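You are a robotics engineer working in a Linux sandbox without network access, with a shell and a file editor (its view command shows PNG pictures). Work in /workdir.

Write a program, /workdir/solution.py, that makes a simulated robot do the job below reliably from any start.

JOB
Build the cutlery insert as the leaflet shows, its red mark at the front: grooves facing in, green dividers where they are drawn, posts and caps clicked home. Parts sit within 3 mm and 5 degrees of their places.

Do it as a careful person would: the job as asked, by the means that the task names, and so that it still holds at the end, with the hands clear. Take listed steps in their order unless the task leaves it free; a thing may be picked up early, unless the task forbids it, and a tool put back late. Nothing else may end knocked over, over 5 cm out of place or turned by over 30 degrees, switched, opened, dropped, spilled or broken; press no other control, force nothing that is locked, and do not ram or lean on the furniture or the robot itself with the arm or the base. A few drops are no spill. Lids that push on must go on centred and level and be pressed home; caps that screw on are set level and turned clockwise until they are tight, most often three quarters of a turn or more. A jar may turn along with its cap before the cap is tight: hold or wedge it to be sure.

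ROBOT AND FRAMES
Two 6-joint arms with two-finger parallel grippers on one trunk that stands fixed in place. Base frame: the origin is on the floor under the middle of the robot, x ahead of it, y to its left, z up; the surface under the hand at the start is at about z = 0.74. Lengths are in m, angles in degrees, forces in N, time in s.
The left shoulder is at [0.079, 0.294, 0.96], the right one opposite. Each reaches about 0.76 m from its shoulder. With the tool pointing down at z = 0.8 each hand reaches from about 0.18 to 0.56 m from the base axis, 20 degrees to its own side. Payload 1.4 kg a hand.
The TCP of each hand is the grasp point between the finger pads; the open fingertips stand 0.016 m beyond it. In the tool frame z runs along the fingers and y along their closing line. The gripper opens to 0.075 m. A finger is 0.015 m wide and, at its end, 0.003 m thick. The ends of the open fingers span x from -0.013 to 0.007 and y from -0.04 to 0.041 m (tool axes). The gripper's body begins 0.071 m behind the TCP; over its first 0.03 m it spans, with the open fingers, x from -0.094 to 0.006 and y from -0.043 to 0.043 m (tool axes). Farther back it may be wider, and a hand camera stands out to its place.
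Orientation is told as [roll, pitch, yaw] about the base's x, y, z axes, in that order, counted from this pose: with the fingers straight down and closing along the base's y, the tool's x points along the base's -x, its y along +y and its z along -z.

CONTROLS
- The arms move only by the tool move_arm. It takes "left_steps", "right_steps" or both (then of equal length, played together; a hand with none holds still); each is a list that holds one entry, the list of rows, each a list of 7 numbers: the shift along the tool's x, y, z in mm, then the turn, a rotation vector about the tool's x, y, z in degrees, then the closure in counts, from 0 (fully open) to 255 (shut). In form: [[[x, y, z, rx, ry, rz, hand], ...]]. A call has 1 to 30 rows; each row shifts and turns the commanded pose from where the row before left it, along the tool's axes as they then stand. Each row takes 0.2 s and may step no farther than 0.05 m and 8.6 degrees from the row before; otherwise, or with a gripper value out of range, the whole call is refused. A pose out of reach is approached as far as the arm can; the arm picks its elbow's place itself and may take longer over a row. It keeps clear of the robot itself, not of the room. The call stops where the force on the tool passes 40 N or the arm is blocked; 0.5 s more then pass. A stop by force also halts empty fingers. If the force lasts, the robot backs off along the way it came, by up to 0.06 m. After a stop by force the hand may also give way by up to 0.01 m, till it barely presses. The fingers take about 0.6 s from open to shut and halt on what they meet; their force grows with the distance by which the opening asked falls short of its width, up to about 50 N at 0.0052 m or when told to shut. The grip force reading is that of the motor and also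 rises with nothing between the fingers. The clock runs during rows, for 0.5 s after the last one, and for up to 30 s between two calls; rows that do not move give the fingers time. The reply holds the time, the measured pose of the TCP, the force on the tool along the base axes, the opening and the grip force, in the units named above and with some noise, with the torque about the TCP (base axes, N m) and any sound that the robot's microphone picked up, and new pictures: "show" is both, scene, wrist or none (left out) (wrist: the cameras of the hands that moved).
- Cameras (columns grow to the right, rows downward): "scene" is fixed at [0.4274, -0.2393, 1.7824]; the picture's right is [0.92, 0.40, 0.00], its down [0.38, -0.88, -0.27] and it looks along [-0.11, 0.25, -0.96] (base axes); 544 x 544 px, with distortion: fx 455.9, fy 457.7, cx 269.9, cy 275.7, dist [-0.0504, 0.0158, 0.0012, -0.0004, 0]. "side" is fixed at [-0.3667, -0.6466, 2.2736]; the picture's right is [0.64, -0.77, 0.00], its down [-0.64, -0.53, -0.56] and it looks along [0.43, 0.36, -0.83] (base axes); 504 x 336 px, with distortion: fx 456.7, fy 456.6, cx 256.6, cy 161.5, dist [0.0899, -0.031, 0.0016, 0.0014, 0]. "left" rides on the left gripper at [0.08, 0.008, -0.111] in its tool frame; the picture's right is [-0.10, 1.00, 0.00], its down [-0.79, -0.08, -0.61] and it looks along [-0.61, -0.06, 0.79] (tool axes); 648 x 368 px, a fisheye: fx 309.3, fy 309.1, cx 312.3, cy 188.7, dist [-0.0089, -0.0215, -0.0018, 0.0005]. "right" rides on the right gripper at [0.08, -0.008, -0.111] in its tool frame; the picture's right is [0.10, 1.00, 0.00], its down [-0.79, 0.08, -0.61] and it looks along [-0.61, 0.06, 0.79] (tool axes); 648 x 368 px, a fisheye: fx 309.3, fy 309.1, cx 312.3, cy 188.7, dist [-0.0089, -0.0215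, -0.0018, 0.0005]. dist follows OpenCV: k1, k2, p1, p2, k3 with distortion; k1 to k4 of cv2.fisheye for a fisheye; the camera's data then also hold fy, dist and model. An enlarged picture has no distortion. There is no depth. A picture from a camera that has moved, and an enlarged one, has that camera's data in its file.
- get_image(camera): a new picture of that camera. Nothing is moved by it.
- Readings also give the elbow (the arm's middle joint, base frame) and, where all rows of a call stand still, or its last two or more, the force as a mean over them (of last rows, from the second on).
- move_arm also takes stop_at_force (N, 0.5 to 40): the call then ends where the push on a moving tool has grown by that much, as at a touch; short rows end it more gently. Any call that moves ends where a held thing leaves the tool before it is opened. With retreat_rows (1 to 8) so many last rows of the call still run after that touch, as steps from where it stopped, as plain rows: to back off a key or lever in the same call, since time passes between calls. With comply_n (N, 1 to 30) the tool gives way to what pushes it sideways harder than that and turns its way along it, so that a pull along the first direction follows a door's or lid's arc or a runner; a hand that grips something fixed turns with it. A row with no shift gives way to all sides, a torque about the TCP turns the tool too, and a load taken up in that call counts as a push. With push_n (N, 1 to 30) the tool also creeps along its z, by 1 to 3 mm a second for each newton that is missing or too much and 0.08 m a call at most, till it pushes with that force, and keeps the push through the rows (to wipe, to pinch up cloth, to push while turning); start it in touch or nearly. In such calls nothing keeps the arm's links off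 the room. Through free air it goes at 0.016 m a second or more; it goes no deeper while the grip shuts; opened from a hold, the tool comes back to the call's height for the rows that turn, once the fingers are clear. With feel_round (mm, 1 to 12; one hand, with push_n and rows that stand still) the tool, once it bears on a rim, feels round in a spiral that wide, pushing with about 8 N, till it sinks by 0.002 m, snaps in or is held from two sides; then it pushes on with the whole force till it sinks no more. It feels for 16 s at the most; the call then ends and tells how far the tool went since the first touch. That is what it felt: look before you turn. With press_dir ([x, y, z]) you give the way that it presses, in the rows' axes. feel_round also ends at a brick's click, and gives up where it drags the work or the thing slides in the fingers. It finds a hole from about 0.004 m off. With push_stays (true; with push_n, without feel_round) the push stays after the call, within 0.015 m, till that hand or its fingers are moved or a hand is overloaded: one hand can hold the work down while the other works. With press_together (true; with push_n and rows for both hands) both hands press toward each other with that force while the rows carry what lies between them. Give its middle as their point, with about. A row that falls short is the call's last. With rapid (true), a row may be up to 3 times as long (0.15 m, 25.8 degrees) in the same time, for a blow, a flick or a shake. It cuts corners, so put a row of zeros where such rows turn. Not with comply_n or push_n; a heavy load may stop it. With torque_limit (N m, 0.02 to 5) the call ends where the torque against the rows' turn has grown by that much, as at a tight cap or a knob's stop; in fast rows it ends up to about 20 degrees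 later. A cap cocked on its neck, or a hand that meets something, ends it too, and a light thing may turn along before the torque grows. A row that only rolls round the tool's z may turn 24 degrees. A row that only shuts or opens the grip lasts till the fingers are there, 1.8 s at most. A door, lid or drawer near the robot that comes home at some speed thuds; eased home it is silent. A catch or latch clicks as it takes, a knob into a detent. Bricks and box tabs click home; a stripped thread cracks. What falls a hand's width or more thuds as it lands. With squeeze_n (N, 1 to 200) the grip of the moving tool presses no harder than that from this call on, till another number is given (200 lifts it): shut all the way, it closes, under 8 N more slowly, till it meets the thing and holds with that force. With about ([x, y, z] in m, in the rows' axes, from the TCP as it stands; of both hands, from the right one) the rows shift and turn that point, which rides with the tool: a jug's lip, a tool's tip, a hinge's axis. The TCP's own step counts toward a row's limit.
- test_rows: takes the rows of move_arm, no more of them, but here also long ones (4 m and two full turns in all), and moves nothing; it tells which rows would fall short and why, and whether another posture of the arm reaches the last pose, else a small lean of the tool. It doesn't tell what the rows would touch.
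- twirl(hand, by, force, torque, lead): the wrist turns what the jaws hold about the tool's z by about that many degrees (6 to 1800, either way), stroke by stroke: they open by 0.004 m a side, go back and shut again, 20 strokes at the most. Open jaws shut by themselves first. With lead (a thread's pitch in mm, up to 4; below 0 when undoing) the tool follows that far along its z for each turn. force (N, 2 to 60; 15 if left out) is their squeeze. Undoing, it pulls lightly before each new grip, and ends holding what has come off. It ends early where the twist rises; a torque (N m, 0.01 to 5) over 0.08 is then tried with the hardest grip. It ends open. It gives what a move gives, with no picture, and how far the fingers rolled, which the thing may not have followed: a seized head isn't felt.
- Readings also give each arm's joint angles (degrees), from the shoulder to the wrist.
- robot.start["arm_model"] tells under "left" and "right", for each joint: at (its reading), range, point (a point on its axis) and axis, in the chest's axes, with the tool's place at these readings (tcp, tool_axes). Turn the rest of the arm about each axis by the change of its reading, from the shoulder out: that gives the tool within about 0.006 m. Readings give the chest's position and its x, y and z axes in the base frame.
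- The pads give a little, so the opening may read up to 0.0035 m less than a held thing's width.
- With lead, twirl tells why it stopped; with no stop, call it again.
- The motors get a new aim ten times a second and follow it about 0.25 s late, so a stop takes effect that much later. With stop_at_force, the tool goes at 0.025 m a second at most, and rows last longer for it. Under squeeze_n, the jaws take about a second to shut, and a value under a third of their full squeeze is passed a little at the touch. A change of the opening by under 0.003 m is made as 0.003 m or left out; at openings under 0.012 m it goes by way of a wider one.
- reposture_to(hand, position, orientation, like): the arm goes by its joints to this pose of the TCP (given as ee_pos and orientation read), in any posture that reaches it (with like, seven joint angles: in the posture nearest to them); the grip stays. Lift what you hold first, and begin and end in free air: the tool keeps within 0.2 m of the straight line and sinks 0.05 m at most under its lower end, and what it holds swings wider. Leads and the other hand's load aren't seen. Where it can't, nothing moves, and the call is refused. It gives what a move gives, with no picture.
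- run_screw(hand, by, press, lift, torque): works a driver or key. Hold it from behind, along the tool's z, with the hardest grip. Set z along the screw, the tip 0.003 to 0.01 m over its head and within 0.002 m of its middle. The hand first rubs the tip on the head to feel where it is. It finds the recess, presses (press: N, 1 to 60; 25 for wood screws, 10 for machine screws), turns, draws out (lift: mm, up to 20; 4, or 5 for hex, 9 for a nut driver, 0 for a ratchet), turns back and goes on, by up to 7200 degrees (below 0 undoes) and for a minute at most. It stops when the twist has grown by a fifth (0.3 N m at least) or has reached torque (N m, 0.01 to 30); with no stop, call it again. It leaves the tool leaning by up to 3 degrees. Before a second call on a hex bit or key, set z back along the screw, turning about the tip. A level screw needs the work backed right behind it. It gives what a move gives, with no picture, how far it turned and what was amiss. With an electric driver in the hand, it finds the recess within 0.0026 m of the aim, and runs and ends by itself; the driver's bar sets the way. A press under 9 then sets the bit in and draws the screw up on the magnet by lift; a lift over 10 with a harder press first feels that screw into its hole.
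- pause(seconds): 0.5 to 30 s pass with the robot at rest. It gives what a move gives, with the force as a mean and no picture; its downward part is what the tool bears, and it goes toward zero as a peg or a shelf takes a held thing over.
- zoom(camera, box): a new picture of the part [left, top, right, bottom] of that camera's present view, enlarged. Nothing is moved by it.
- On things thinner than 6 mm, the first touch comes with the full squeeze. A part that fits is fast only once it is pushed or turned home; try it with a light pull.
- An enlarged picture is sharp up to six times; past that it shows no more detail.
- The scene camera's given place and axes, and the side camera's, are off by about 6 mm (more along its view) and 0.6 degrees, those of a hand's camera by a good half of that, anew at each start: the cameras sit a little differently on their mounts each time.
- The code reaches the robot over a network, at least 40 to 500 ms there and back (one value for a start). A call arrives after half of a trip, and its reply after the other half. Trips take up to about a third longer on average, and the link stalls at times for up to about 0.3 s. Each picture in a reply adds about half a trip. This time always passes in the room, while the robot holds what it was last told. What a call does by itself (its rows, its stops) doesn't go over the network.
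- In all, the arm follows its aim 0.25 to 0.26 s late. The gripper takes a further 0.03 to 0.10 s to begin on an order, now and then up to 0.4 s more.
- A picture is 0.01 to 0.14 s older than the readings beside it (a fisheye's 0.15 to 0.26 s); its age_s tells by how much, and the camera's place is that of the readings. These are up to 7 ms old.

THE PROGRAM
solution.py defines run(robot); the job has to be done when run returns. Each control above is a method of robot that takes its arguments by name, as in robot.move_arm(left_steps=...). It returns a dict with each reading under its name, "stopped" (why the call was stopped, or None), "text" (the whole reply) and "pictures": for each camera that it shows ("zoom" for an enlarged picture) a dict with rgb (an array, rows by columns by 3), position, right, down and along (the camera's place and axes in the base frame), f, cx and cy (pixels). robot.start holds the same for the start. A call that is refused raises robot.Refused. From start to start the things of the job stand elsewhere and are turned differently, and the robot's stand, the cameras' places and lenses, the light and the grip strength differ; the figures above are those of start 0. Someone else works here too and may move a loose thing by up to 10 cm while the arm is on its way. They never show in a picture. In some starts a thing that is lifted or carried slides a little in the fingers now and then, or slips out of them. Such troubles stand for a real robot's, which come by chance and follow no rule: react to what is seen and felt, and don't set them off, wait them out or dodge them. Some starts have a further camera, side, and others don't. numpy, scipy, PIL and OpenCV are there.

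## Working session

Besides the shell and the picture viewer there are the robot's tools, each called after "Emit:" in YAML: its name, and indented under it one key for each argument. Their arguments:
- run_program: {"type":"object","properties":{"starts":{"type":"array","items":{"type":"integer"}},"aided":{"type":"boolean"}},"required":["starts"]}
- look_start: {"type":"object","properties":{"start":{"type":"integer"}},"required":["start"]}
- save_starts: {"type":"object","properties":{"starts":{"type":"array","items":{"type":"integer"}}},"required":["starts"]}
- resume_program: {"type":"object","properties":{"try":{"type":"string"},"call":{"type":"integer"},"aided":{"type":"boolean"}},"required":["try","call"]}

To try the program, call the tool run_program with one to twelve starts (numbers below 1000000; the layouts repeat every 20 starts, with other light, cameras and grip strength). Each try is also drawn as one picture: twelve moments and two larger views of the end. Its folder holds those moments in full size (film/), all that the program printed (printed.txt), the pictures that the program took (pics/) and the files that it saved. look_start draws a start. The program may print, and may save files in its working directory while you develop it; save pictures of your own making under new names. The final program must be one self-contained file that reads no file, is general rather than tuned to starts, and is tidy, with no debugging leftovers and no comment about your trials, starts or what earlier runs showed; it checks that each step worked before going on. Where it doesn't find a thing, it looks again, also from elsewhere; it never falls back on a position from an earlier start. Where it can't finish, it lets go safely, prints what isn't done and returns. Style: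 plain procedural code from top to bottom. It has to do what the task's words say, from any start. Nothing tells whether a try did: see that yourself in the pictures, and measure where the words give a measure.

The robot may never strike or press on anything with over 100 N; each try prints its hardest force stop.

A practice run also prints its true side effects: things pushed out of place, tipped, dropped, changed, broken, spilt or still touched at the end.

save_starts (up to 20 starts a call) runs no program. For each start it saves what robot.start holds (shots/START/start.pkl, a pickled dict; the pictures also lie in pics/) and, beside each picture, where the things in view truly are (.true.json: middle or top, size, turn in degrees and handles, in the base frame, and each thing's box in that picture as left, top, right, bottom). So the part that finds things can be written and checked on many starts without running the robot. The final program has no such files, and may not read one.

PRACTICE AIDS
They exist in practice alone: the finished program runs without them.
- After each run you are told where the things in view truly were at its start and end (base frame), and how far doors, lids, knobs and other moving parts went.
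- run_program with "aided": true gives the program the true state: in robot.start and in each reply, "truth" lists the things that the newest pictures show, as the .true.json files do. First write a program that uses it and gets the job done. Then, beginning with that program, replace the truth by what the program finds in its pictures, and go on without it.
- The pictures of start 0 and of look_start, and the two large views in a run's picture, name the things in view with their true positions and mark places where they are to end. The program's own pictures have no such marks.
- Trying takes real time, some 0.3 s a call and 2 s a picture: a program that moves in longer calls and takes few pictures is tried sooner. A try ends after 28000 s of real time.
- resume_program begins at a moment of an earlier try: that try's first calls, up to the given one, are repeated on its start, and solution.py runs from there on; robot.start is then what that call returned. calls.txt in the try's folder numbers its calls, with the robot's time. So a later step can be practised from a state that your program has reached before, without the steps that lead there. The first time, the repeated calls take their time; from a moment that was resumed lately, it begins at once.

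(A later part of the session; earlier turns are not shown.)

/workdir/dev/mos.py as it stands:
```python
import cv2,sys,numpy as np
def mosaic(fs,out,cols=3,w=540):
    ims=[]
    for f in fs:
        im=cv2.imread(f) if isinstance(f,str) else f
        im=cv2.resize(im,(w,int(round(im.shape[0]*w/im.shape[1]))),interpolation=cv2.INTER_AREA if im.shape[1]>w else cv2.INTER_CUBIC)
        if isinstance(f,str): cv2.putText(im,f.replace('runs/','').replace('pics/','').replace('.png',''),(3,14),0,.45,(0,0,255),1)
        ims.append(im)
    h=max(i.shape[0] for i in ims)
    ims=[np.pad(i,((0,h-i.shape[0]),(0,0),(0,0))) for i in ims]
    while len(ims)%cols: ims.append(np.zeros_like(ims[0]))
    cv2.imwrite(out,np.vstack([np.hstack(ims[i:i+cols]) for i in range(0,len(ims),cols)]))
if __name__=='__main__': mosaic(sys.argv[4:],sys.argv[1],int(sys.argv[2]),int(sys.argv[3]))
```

View /workdir/runs/017_start1/film.png

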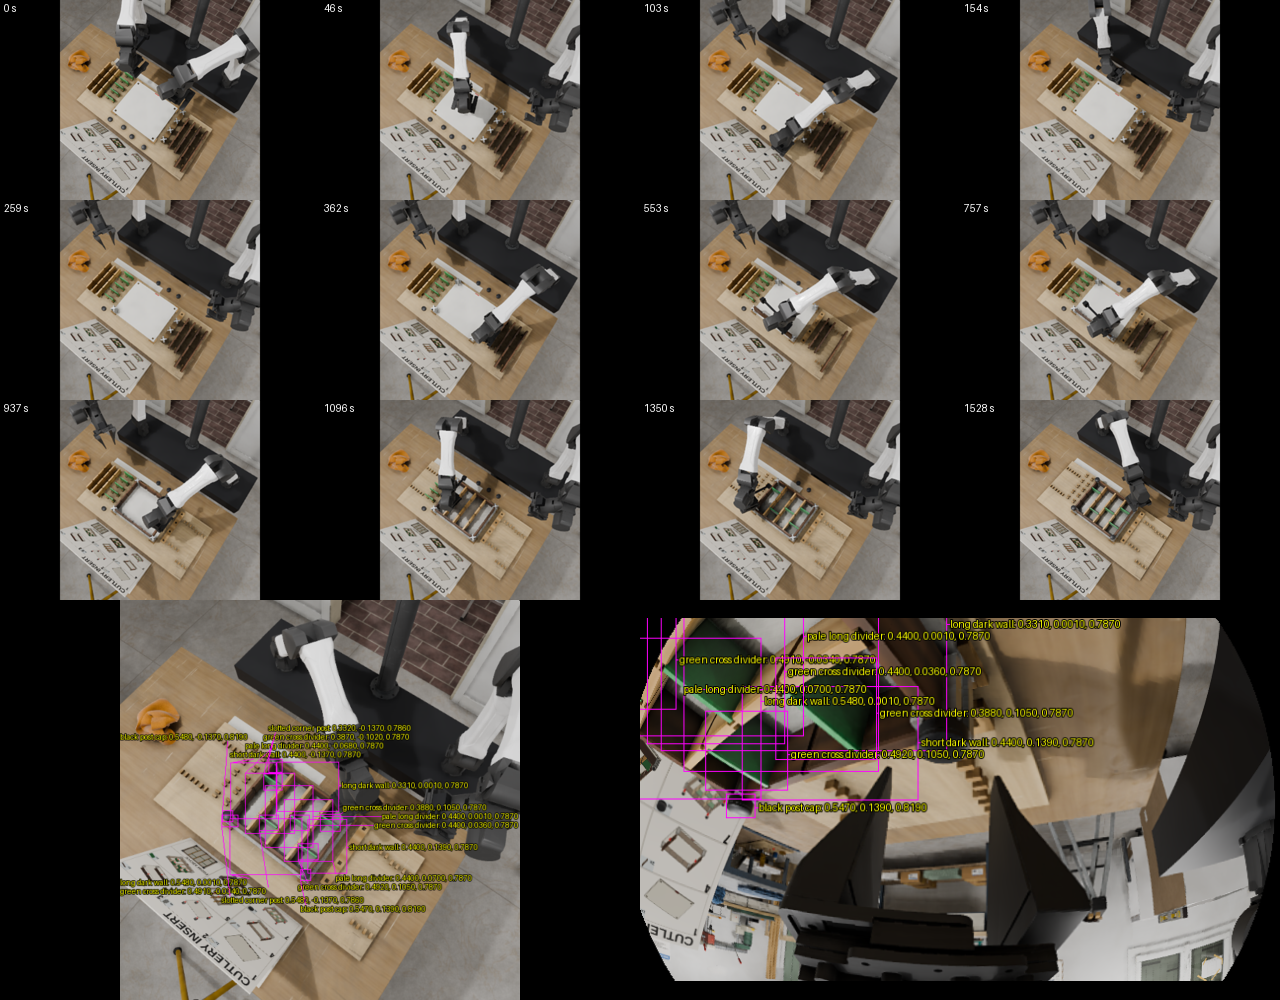

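```bash
cd /workdir; python3 dev/show.py 17_1 -k note | grep -v checkpoint | cut -c1-170
```

```text
n4 discs [[24.0, -186.0, 0.25], [158.0, -36.0, 0.48], [168.0, -128.0, 0.52], [170.0, 36.0, 0.46], [176.0, 128.0, 0.4]]
n4 caps [(np.float64(0.82), array([ 168., -130.])), (np.float64(0.82), array([157., -36.])), (np.float64(0.83), array([170.,  36.])), (np.float64(0.85), array([176., 127.
n5 leaflet 1.0 [0. 0. 0. 0. 0. 0. 0. 0. 0. 0. 0. 0.]
n9 tips left [ 5.52 -2.8  -2.4 ] 5
n15 tips right [1.91 4.08 2.25] 8
n18 leaflet 1.0 [0. 0. 0. 0. 0. 0. 0. 0. 0. 0. 0. 0.]
n19 leaflet 1.0 [0. 0. 0. 0. 0. 0. 0. 0. 0. 0. 0. 0.]
n19 [None, None, None]
n19 carry cap right 0.7 lean 0 w 28.0 grip [-6.38 -1.71 19.86] [ 15. -30.   0.] to [ 140. -205.]
n27 gripped 26.2 [-1.4  -0.73  0.26  1.1   0.18 -0.16]
n36 seated [-0.68  0.34 -0.97 -0.14  0.26  0.01] [-2.0, 0.8, 2.0]
n40 put cap [ 0.91  0.   -1.43 -0.25 -0.47  0.  ]
n40 carry cap left 1.0 lean 0 w 28.0 grip [-7.55  0.   19.62] [  0. -35.   0.] to [-190.  110.]
n49 gripped 26.6 [-2.32 -1.58  0.73  0.61 -0.34  0.18]
n60 seated [ 1.3  -0.95  0.27 -0.12 -0.03  0.06] [-0.4, 1.0, 5.7]
n64 put cap [-1.8  -0.3  -1.69  0.04  0.28  0.01]
n64 carry cap right 1.4 lean 0 w 28.0 grip [-7.34 -4.24 19.26] [ 30. -40.   0.] to [-190.  -40.]
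n72 gripped 26.6 [-0.23  1.97  1.44 -0.23 -0.32  0.13]
n81 seated [-0.42 -0.12  0.01 -0.08  0.13  0.08] [0.0, 0.4, 1.9]
n85 put cap [-0.17 -0.92 -0.89  0.66  0.32  0.  ]
n85 carry cap left 1.4 lean 0 w 28.0 grip [-8.19  2.19 19.26] [-15. -40.   0.] to [-190.   40.]
n94 gripped 26.6 [-1.17 -0.86  0.56  0.22 -0.71 -0.23]
n105 seated [ 1.28  0.43 -0.49  0.15 -0.1   0.07] [-0.6, 1.1, 3.7]
n109 put cap [-1.58 -1.18 -1.97  0.41 -0.23  0.  ]
n109 carry post right 1.0 lean 0 w 26.0 grip [-0.   -5.08 33.77] [ 90. -35.   0.] to [ 108. -138.]
n118 gripped 25.3 [ 0.68  0.76 -0.34 -0.12  0.29 -0.11]
n130 hover [-0.4  -0.35 -2.76 -0.01  0.31  0.62] [ 21.  44.  88.  17. 102.  17.]
n131 landed 2.3 [ 0.24  0.89  2.38  0.49 -0.51  0.67] [-3.3, -0.4, 2.3]
n132 landed 4.9 [ 0.7   0.97  5.01  0.51 -0.69  0.62] [-0.4, 0.8, 1.1]
n134 seen in 4.5 [ 0.54  0.24  4.61  0.51 -0.55  0.46]
n135 pressed 20 3 False [-3.6, -0.8, 0.9] [ 0.1  0.4  0.  -0.3  0.   0. ]
n136 pressed 26 4 True [-1.9, -1.6, -0.6] [-0.   0.5  0.  -0.4 -0.1  0.1]
n136 seated [ 0.52 -0.1  -0.46  0.4  -0.69  0.48] [-1.9, -1.6, -0.6]
n140 put post [-0.46  0.31  0.47  0.13  0.23 -0.23]
n140 carry post left 0.2 lean 0 w 26.0 grip [-3.93  0.   34.95] [  0. -20.   0.] to [108. 138.]
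n148 gripped 25.3 [ 0.   -0.23  0.07  0.15  0.03 -0.09]
n161 hover [-0.24  0.1  -3.85 -0.02  0.12 -0.24] [20. 54. 65. 43. 98. 19.]
n162 landed 5.3 [ 1.02 -0.48  5.5  -0.35 -0.78 -0.26] [-2.2, 0.4, 0.0]
n164 seen in 5.2 [ 0.72 -0.41  5.4  -0.42 -0.76 -0.3 ]
n165 pressed 20 2 False [-2.4, 1.7, -0.3] [ 0.   0.2  0.2 -0.4  0.  -0. ]
n166 pressed 26 3 True [-3.3, 0.4, 0.5] [-0.1  0.2  0.4 -0.6 -0.1  0.2]
n166 seated [ 0.63  0.04 -0.58 -0.31 -0.7  -0.42] [-3.3, 0.4, 0.5]
n170 put post [-0.39 -0.05  0.4   0.02  0.05  0.17]
n170 carry post left 0.2 lean 0 w 26.0 grip [ 0.    3.93 34.95] [-90. -20.   0.] to [-108. -138.]
n179 gripped 25.3 [ 0.48  0.65 -1.24 -0.36 -0.01  0.1 ]
n194 hover [ 0.42 -0.16 -2.55  0.62 -0.36  0.24] [ 58.  54.  64.  44.  80. -31.]
n195 landed 1.7 [ 0.88 -0.75  1.87  0.22 -0.67  0.21] [-0.2, 0.6, 1.4]
n196 landed 6.3 [ 0.74 -1.17  6.52 -0.02 -0.79  0.2 ] [-0.5, 0.3, 1.5]
n198 seen in 6.0 [ 0.36 -0.68  6.12 -0.2  -0.6   0.59]
n199 pressed 20 2 False [2.7, -2.4, 0.4] [ 0.  -0.   0.2 -0.3 -0.  -0.1]
n200 pressed 26 3 False [2.2, -3.5, 1.1] [-0.  -0.1  0.3 -0.4 -0.  -0.1]
n201 pressed 32 4 True [1.9, -1.9, -0.9] [ 0.1  0.   0.4 -0.6  0.   0. ]
n201 seated [ 0.98 -0.06 -1.11 -0.07 -0.52  0.68] [1.9, -1.9, -0.9]
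n205 put post [-0.07  0.27  0.34 -0.07 -0.06 -0.53]
n205 carry post left 0.0 lean 0 w 26.0 grip [-3.01  0.   35.56] [  0. -10.   0.] to [-108.  138.]
n213 gripped 25.3 [-0.33  0.13 -0.05  0.17  0.2  -0.12]
n229 hover [-0.09  0.27 -4.57  0.13  0.26  0.69] [ 30.  22. 119.  31.  96.  29.]
n230 landed 4.0 [ 0.56 -0.2   4.22 -0.55 -0.97  0.53] [-0.4, 1.0, 1.4]
n231 landed 8.1 [ 0.86  0.1   8.36 -0.7  -1.27  0.51] [-1.2, 1.6, 3.1]
n233 seen in 7.4 [ 0.11  0.08  7.65 -0.64 -1.02  0.38]
n234 pressed 20 1 False [0.8, -0.8, -1.2] [-0.1 -0.1 -0.1  0.1 -0.1 -0.1]
n235 pressed 26 2 True [1.3, -0.2, -3.6] [-0.2 -0.   0.3 -0.5 -0.1 -0. ]
n235 seated [ 0.08  0.13 -0.42 -0.54 -0.85  0.42] [1.3, -0.2, -3.6]
n239 put post [ 0.32  0.01  0.17 -0.14 -0.04 -0.27]
n239 carry long wall left 11.3 lean 12 w 10.0 grip [-0.58  0.   46.23] [ 0. 10.  0.] to [108.   0.]
n246 gripped 9.6 [ 0.21  0.25 -0.08  0.09  0.14 -0.11]
n291 hover [-0.38 -0.08 -4.71  0.34  0.44 -0.04] [ 27.  55.  54.  57.  87. 117.]
n292 landed 0.0 [ 1.9  -1.4   2.07 -0.9  -0.54  0.02] [-6.9, 3.3, -0.7]
n293 landed 0.1 [ 1.78 -1.3   2.3  -0.96 -0.66  0.04] [-1.8, 0.9, 1.0]
n294 landed 0.3 [ 1.79 -1.32  2.47 -0.96 -0.68 -0.03] [-2.3, 1.3, 1.8]
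n297 seen in -3.9 [ 2.03  0.62 -0.89 -1.32  0.28 -0.12]
n317 hover [-0.22 -0.15 -5.23 -0.08  0.38  0.11] [ 27.  56.  51.  59.  86. 116.]
n318 landed -2.7 [-0.18 -0.09 -1.46 -0.55 -0.46  0.06] [-3.1, 1.0, 2.1]
n319 landed -3.1 [-0.44  0.04 -1.89 -0.53 -0.42  0.05] [0.3, -1.2, 3.8]
n320 landed -2.8 [-0.43  0.11 -1.4  -0.64 -0.63  0.08] [-5.2, 3.1, 2.0]
n323 seen in -4.5 [-0.23  2.79 -4.04 -0.22 -0.36  0.41]
n341 hover [ 0.87 -0.56 -4.53  0.82  0.28 -0.12] [ 26.  56.  51.  58.  87. 116.]
n342 landed -3.5 [-0.48  1.12 -2.77 -0.34  0.7  -0.21] [1.9, -1.1, 4.0]
n343 landed -3.4 [-0.27  1.4  -2.62 -0.34  0.5  -0.18] [-7.8, 3.2, 1.2]
n344 landed -3.5 [-0.34  1.69 -2.78 -0.32  0.57 -0.13] [-0.9, 0.4, 3.1]
n346 seen in -8.3 [ 0.13  3.28 -6.63 -0.75  0.42 -0.35]
n401 hover [ 1.89  2.41 -4.76  1.99 -0.21  0.08] [ 26.  54.  56.  54.  86. 115.]
n402 landed -3.8 [-3.99  2.46 -3.43  0.17  1.92  0.15] [-6.0, 2.9, 1.7]
n403 landed -3.6 [-3.88  2.58 -3.32  0.14  1.92  0.16] [-3.5, 2.2, 3.4]
n404 landed -3.5 [-3.79  2.67 -3.23  0.14  1.91  0.17] [-4.5, 2.4, 4.5]
n407 seen in -5.8 [-2.99  0.25 -3.18 -1.16  1.91  0.22]
n467 hover [ 0.91  2.11 -5.32  1.64 -0.23  0.01] [ 26.  54.  57.  54.  85. 116.]
n468 landed -4.5 [-3.28  1.44 -4.02  0.21  1.56  0.  ] [-4.2, 2.0, 3.4]
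n469 landed -4.4 [-3.26  1.52 -3.94  0.21  1.56  0.01] [-2.6, 0.9, 2.8]
n470 landed -4.6 [-3.21  1.79 -4.18  0.19  1.53  0.06] [-0.5, 1.3, 4.3]
n473 seen in -4.3 [-3.16 -0.12 -3.16 -0.49  1.21 -0.07]
n532 hover [-1.8  -1.32 -2.54 -2.05  0.73 -0.06] [ 26.  58.  50.  61.  83. 116.]
n533 landed -1.2 [ 0.86 -1.81  0.88 -0.9  -2.35 -0.08] [-7.4, 2.7, 2.8]
n534 landed -0.3 [ 0.53 -1.69  1.94 -0.98 -2.56 -0.11] [-6.4, 3.7, 4.0]
n535 landed -0.2 [ 0.48 -1.71  1.98 -0.97 -2.56 -0.11] [-4.3, 1.9, 5.0]
n538 seen in -3.3 [ 0.66 -2.35  2.55 -2.55 -3.05 -0.47]
n567 hover [-0.45 -0.14 -5.4  -1.19 -0.27  0.13] [ 25.  52.  62.  49.  80. 114.]
n568 landed 1.0 [ 1.41 -0.61  1.   -0.01 -2.03  0.23] [-2.0, 0.1, 3.0]
n569 landed 3.2 [ 2.08 -0.32  3.37 -0.09 -2.36  0.39] [-4.2, 1.5, 2.5]
n570 landed 3.6 [ 1.99 -0.15  3.81 -0.08 -2.34  0.39] [-3.6, 1.7, 4.3]
n573 seen in -3.1 [ 0.27 -0.89  1.23 -1.89 -0.48  0.34]
n593 hover [-0.07 -0.33 -4.21 -0.94 -0.22 -0.05] [ 24.  51.  64.  47.  76. 115.]
n594 landed 1.9 [ 1.33  0.22  2.22  0.13 -1.63  0.01] [-4.7, 2.5, 2.0]
n595 landed 8.3 [ 0.13  0.78  8.46  0.08 -1.89 -0.07] [-5.8, 1.3, 0.0]
n597 seen in 6.1 [ 0.48  1.2   6.3   0.1  -1.36 -0.19]
n598 close-up 203
n600 right_up 0 8 [ 2.12 -1.62  3.49 -0.24 -0.95  0.12] [ 24.  54.  61.  48.  76. 114.]
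n601 close-up 204
n603 right_up 0 8 [ 1.79 -3.58  2.53 -0.35 -0.81 -0.29] [ 23.  55.  60.  49.  76. 114.]
n604 close-up 205
n606 right_up 0 8 [ 1.89 -1.73  2.11 -0.35 -0.94 -0.15] [ 24.  56.  58.  50.  76. 114.]
n607 close-up 206
n609 right_up 0 8 [-1.06  0.23  2.94 -0.03 -0.07  0.14] [ 23.  57.  56.  50.  76. 114.]
n610 close-up 207
n613 seated [  0.48   1.2  -43.7    0.08  10.64  -0.19] [4.2, -2.3, 0.3]
n617 put long wall [ 0.18  0.32 -0.15 -0.06 -0.13 -0.08]
n617 carry long wall left 0.0 lean 0 w 10.0 grip [-3.36  0.   45.53] [  0. -10.   0.] to [-108.    0.]
n626 gripped 9.6 [-0.12  0.   -0.13  0.59 -0.06 -0.39]
n637 hover [-0.08  0.   -2.57  0.46 -0.11  0.05] [ 49.  35.  86.  52.  84. -40.]
n638 landed 3.4 [ 0.4  -0.96  5.44 -0.89 -1.19 -0.04] [0.1, 0.8, 0.6]
n639 landed 4.9 [ 0.62 -1.21  7.29 -1.03 -1.29 -0.03] [-0.6, -0.1, 0.6]
n641 seen in 3.9 [ 0.6  -1.53  7.14 -1.43 -1.34  0.  ]
n642 seated [-0.2  -0.06 -1.31  0.06 -0.05 -0.16] [1.6, -1.6, 5.1]
n646 put long wall [ 0.14  0.09 -0.01 -0.09  0.2   0.04]
n646 carry short wall left 2.8 lean 0 w 10.0 grip [-40.67   0.    42.84] [  0. -40.   0.] to [   0. -138.]
n656 gripped 9.3 [ 1.27 -0.01 -0.41  0.07  0.46 -0.3 ]
n677 hover [ 0.49  0.11 -2.21 -0.25 -0.4   0.13] [ 59.  55.  54.  48. 124.  53.]
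n678 landed 1.0 [ 0.98 -0.91  2.09 -0.6  -0.6   0.13] [0.7, -2.3, 0.7]
n679 landed 2.5 [ 0.89 -1.03  3.63 -0.69 -0.63  0.14] [-0.9, 0.9, 2.0]
n680 landed 6.1 [ 0.55 -1.06  7.24 -0.72 -0.65  0.09] [2.2, -5.0, 0.7]
n682 seen in 6.2 [ 0.37 -0.69  7.19 -0.72 -0.54  0.09]
n683 seated [-0.22 -1.12  0.19  0.15 -0.01 -0.09] [1.0, 0.4, 0.6]
n687 put short wall [-0.2   0.45  0.09  0.09 -0.09  0.07]
n687 carry short wall left 0.0 lean 0 w 10.0 grip [-3.36  0.   45.53] [  0. -10.   0.] to [-25.   0.]
n694 gripped 9.3 [ 1.77 -0.46  1.23 -0.35  0.32  0.17]
n705 seated [-0.03  1.1  -1.17  0.19  0.15 -0.01] [0.9, -1.3, 0.3]
n709 put short wall [ 0.34 -1.42 -0.46 -0.24 -0.13 -0.04]
n709 carry short wall left 0.0 lean 0 w 10.0 grip [ 3.36 -0.   45.53] [180. -10.   0.] to [  0. 138.]
n719 gripped 9.6 [-0.32 -0.42  0.14 -0.2   0.16 -0.01]
n734 hover [-0.02 -0.2  -4.72  0.39 -0.23  0.17] [23. 35. 84. 51. 95. 22.]
n735 landed 2.7 [ 0.36 -0.22  4.02 -0.82 -0.75  0.1 ] [-2.5, 2.0, 0.8]
n736 landed 5.6 [ 0.4  -0.71  7.31 -1.02 -0.99  0.07] [-3.7, 1.5, 0.1]
n738 seen in 5.5 [ 0.15 -0.71  7.45 -1.07 -1.12  0.08]
n739 seated [-0.27 -0.72  0.44 -0.37  0.05  0.05] [2.7, -1.4, 1.2]
n743 put short wall [-0.29  0.52 -0.31  0.57 -0.08 -0.  ]
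n743 carry pale divider right 0.7 lean 0 w 10.0 grip [-17.73   0.    43.93] [  0. -30.   0.] to [ 0. 69.]
n752 gripped 9.3 [-0.95  0.5  -0.17 -0.15 -0.25 -0.46]
n772 hover [-0.3  -0.04 -3.64 -0.09 -0.13  0.06] [ 48.  49.  63.  49. 111.  44.]
n773 landed 2.2 [-0.11  0.79  3.22  0.43 -0.55  0.08] [-0.9, -1.4, 0.9]
n774 landed 5.4 [ 0.33  0.84  6.86  0.63 -0.77  0.02] [1.0, 0.9, 0.1]
n776 seen in 5.3 [ 0.71  0.65  6.9   0.71 -0.89 -0.09]
n777 seated [-0.84 -0.83  0.08 -0.11  0.02  0.01] [2.9, 2.9, 1.0]
n781 put pale divider [ 0.84  0.61 -0.09  0.29 -0.08 -0.04]
n781 carry pale divider right 0.1 lean 0 w 10.0 grip [-16.     0.    45.21] [  0. -15.   0.] to [0. 0.]
n788 gripped 9.3 [-0.96 -0.34 -0.11  0.19 -0.29  0.01]
n811 hover [-0.22 -0.15 -3.26  0.1  -0.11 -0.11] [39. 48. 63. 59. 98. 37.]
n812 landed 1.3 [ 0.64  0.95  2.61  0.61 -0.71 -0.08] [-2.3, -3.0, 0.3]
n813 landed 4.5 [ 0.78  1.08  6.15  0.75 -0.9  -0.08] [-0.9, -0.7, 1.1]
n815 seen in 3.6 [ 0.83  0.62  5.19  0.66 -0.86 -0.05]
n816 seated [-0.02  0.35 -0.16 -0.09 -0.05  0.03] [1.4, 1.3, 2.4]
n820 put pale divider [-0.08  0.18 -0.02 -0.07 -0.04 -0.12]
n820 carry pale divider right 0.0 lean 0 w 10.0 grip [-3.36  0.   45.53] [  0. -10.   0.] to [  0. -69.]
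n828 gripped 9.6 [-0.24  0.52 -1.33 -0.24 -0.25  0.21]
n844 hover [ 0.51  0.5  -4.24  0.03 -0.02 -0.08] [30. 44. 70. 59. 94. 29.]
n845 landed 2.2 [ 1.68  1.04  4.11  0.5  -1.05 -0.08] [-2.2, -0.8, -0.1]
n846 landed 4.8 [ 1.05  0.78  6.75  0.54 -1.06 -0.06] [-0.9, -0.7, 0.1]
n848 seen in 4.2 [ 1.14  0.28  5.95  0.39 -0.95 -0.04]
n849 seated [-0.28  0.18 -0.23  0.05 -0.15  0.15] [-1.3, -0.5, 1.7]
n853 put pale divider [ 0.31  0.33  0.05  0.17 -0.05 -0.13]
n853 carry green divider left 1.0 lean 0 w 6.0 grip [ 6.23 -0.   43.41] [180. -35.   0.] to [ 52.  103.5]
n864 gripped 5.1 [-1.78  0.25  0.22  0.53 -0.62 -0.27]
n867 travel left lacking 2
n875 hover [-0.38 -0.13 -2.73 -0.11  0.21 -0.22] [ 18.  42.  77.  50.  57. -68.]
n876 landed 4.8 [ 0.84 -0.96  5.1  -0.53 -0.86 -0.18] [-0.1, -0.7, 0.9]
n878 seen in 5.1 [ 0.73 -0.68  5.34 -0.5  -0.94 -0.15]
n879 seated [ 0.73 -0.18  0.31 -0.12 -0.13 -0.06] [0.7, 0.6, 4.4]
n883 put green divider [-0.35 -1.22  0.02  0.12 -0.31 -0.01]
n883 carry green divider right 0.8 lean 0 w 6.0 grip [-5.73  0.   43.93] [  0. -30.   0.] to [ 52.  -34.5]
n891 gripped 5.1 [ 1.24  0.32  2.35 -0.02  0.14 -0.38]
n905 hover [-0.1   0.01 -2.33 -0.41 -0.07 -0.15] [ 26.  51.  60.  57.  62. -62.]
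n906 landed 1.9 [-0.06 -0.57  2.01  0.3  -0.94 -0.23] [-0.9, -0.1, -0.1]
n907 landed 8.1 [ 0.55 -0.36  8.5   0.67 -1.77 -0.25] [2.8, 0.6, 0.0]
n909 seen in 8.2 [ 0.55 -0.32  8.5   0.58 -1.85 -0.45]
n910 seated [-0.39  0.85 -0.07  0.12  0.16  0.12] [0.4, 0.7, 0.4]
n914 put green divider [ 0.61  0.46  0.5   0.07 -0.14 -0.39]
n914 carry green divider right 0.4 lean 0 w 6.0 grip [-17.19   0.    44.41] [  0. -25.   0.] to [ 0.  34.5]
n923 gripped 5.1 [-0.34  0.14 -0.43 -0.41 -0.53 -0.23]
n936 hover [-0.06  0.25 -4.04 -0.17 -0.18  0.54] [ 36.  48.  64.  54.  68. -51.]
n937 landed 3.8 [ 0.27  0.18  4.23  0.72 -0.95  0.48] [-6.9, -3.6, 0.0]
n938 landed 5.7 [ 0.88  0.64  6.17  0.88 -1.11  0.48] [-1.3, -0.4, 0.6]
n940 seen in 5.6 [ 0.74  1.16  6.26  1.13 -1.35  0.38]
n941 seated [-0.12 -0.65 -0.1  -0.1  -0.12 -0.14] [-0.5, 0.6, 3.1]
n945 put green divider [ 0.29 -0.07  0.37 -0.76 -0.18 -0.3 ]
n945 carry green divider right 0.4 lean 0 w 6.0 grip [-17.19   0.    44.41] [  0. -25.   0.] to [-52.  103.5]
n953 gripped 5.1 [-0.01  0.16 -0.35 -0.11 -0.01 -0.05]
n968 hover [-0.14  0.13 -3.66 -0.17  0.38 -0.56] [ 46.  49.  63.  51.  70. -42.]
n969 landed 3.7 [ 0.07  0.37  3.85  0.19 -0.67 -0.46] [-4.9, -5.2, 0.4]
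n970 landed 4.4 [-0.32  0.35  4.55  0.18 -0.64 -0.46] [-1.7, -2.3, 1.2]
n972 seen in 4.2 [ 0.1   0.72  4.44  0.4  -0.84 -0.63]
n973 seated [-0.64  0.56  0.05  0.03 -0.2  -0.18] [-0.3, -0.7, 2.1]
n977 put green divider [ 0.63  0.03  0.69 -0.49 -0.23  0.01]
n977 carry green divider right 0.0 lean 0 w 6.0 grip [-3.36  0.   45.53] [  0. -10.   0.] to [ -52.  -103.5]
n988 gripped 5.1 [-0.32 -0.28  1.19 -0.21 -0.08 -0.04]
n1003 hover [-0.15  0.07 -4.39 -0.05  0.22  0.32] [ 32.  31.  92.  54.  80. -59.]
n1004 landed 6.2 [ 0.72  0.56  6.59  0.69 -1.23  0.33] [2.5, 0.3, 0.8]
n1006 seen in 6.3 [ 0.77  0.4   6.65  0.68 -1.33  0.14]
n1007 seated [ 0.4  -0.98 -0.21  0.13 -0.2  -0.07] [4.2, 2.1, 5.4]
n1011 put green divider [ 0.18 -0.29  0.81  0.04 -0.71 -0.02]
n1011 carry cap right 0.4 lean 0 w 28.0 grip [ 5.45  1.46 19.96] [-165.  -25.    0.] to [ 108. -138.]
n1021 gripped 26.6 [-0.73 -0.51 -0.41 -0.08 -0.33 -0.29]
n1034 hover [ 0.03  0.03 -3.37 -0.32 -0.22  0.21] [ 21.  45.  76.  35. 106.  32.]
n1035 landed 3.8 [ 0.54  0.49  3.87  0.81 -0.72  0.24] [-3.1, -1.3, 1.1]
n1037 seen in 1.4 [ 2.35 -0.29  2.59  2.54  3.94  0.4 ]
n1049 hover [ 0.08  0.31 -5.3  -0.57  1.19 -0.77] [ 20.  49.  68.  42. 102.  31.]
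n1050 landed 1.6 [ 0.38 -0.02  2.02  0.17 -2.13 -0.71] [-1.3, -1.1, 2.3]
n1051 landed 1.3 [ 0.56  0.1   1.78  0.23 -2.23 -0.76] [-0.4, -0.2, 1.9]
n1052 landed 1.5 [ 0.64 -0.04  1.97  0.34 -2.48 -0.79] [0.3, 0.4, 4.1]
n1054 seen in 2.8 [-0.54 -0.82  3.17 -0.25 -1.43 -0.93]
n1055 pressed 20 3 True [-6.0, -1.8, -1.7] [-0.   1.  -1.   0.9  0.2  0. ]
n1055 seated [ 0.32  0.21  0.71  0.2  -2.26 -0.85] [-6.0, -1.8, -1.7]
n1059 put cap [-0.38  0.39 -0.52 -0.08  0.05  0.  ]
n1059 carry cap left 0.2 lean 0 w 28.0 grip [-4.05 -2.34 19.93] [ 30. -20.   0.] to [108. 138.]
n1071 gripped 26.6 [-1.31  1.23 -0.55  0.01  0.03 -0.33]
n1084 hover [ 0.04  0.44 -2.77  0.86 -0.63 -0.93] [19. 46. 72. 38. 93.  4.]
n1085 landed 3.0 [ 1.91  0.23  3.28 -0.1  -1.74 -0.87] [0.9, -0.5, 1.4]
n1086 landed 4.7 [ 1.39  0.44  5.   -0.13 -1.84 -0.82] [-2.9, 1.7, 2.3]
n1088 seen in 3.7 [ 0.91  0.24  4.    0.1  -1.73 -0.86]
n1089 pressed 20 3 False [-3.0, 0.9, -0.6] [-0.1  0.4 -0.4 -0.  -0.1  0. ]
n1090 pressed 26 3 False [1.5, -0.1, -2.0] [-0.   0.4 -0.7  0.4  0.   0. ]
n1091 pressed 32 4 True [-1.6, 0.4, 0.4] [-0.   0.6 -0.4 -0.2 -0.1  0.1]
n1091 seated [-0.6   0.6   0.24  0.14 -1.78 -0.93] [-1.6, 0.4, 0.4]
n1095 put cap [-0.41 -0.15 -0.88  0.35 -0.22 -0.  ]
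n1095 carry cap right 0.0 lean 0 w 28.0 grip [-2.4  -1.39 19.47] [ 30. -10.   0.] to [-108. -138.]
n1103 gripped 26.6 [ 0.91 -0.76 -0.9   0.49  0.03 -0.12]
n1114 hover [ 0.13 -0.02 -4.37  0.1  -0.25 -1.9 ] [ 29.  16. 119.  33.  88.  -3.]
n1115 landed 3.9 [ 0.74  0.58  4.28  0.83 -1.45 -1.87] [-1.4, -0.4, 4.2]
n1117 seen in 3.7 [ 0.9   0.1   4.02  0.14 -1.2  -1.9 ]
n1118 pressed 20 1 True [-2.0, 0.9, -1.2] [-0.1  0.5 -0.3 -0.  -0.1 -0. ]
n1118 seated [ 0.25 -0.49 -1.6   0.17 -1.38 -1.91] [-2.0, 0.9, -1.2]
n1122 put cap [ 0.14  0.1  -0.63 -0.73 -0.45  0.  ]
n1122 carry cap right 0.3 lean 0 w 28.0 grip [-4.51 -1.21 19.93] [ 15. -20.   0.] to [-108.  138.]
n1129 gripped 26.2 [-0.4   0.35 -0.05 -0.21  0.08  0.26]
n1144 hover [-0.52  0.01 -4.52  0.28 -1.09  0.65] [57. 46. 72. 38. 86. -2.]
n1145 landed 1.7 [ 0.31  0.38  2.13  1.54 -0.93  0.65] [-0.8, -0.8, 1.8]
n1146 landed 2.1 [ 0.13  0.5   2.5   1.61 -0.9   0.66] [-0.2, -1.4, 1.6]
n1147 landed 2.5 [ 0.28  0.7   2.99  1.71 -0.96  0.66] [-2.8, -3.4, 3.3]
n1149 seen in 1.2 [-0.15  0.78  1.78  2.42 -0.93  0.63]
n1157 hover [ 0.16  0.06 -2.83  0.74  0.46  0.06] [56. 44. 77. 33. 86. -3.]
n1158 landed 1.8 [0.12 0.49 1.83 0.64 0.62 0.02] [-2.8, -4.0, 0.4]
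n1159 landed 3.1 [0.02 1.1  3.12 0.8  0.57 0.06] [-2.7, -3.5, 2.5]
n1160 landed 5.3 [-0.04  1.57  5.41  1.05  0.43  0.08] [-1.8, -1.6, 3.7]
n1162 seen in 4.5 [-0.39  1.67  4.65 -0.07  0.52  0.21]
n1163 pressed 20 3 False [-2.7, -2.7, 1.1] [-0.1  0.4 -0.6  0.4 -0.1  0. ]
n1164 pressed 26 3 False [-2.6, -2.7, 1.0] [-0.1  0.5 -0.8  0.6 -0.   0. ]
n1165 pressed 32 4 True [-2.4, -1.0, -0.7] [ 0.1  0.6 -0.8  0.5  0.4 -0.2]
n1165 seated [-2.07  1.71 -0.59  0.4   0.67  0.29] [-2.4, -1.0, -0.7]
n1169 put cap [ 0.1  -0.02 -1.23 -0.02  0.01  0.  ]
```

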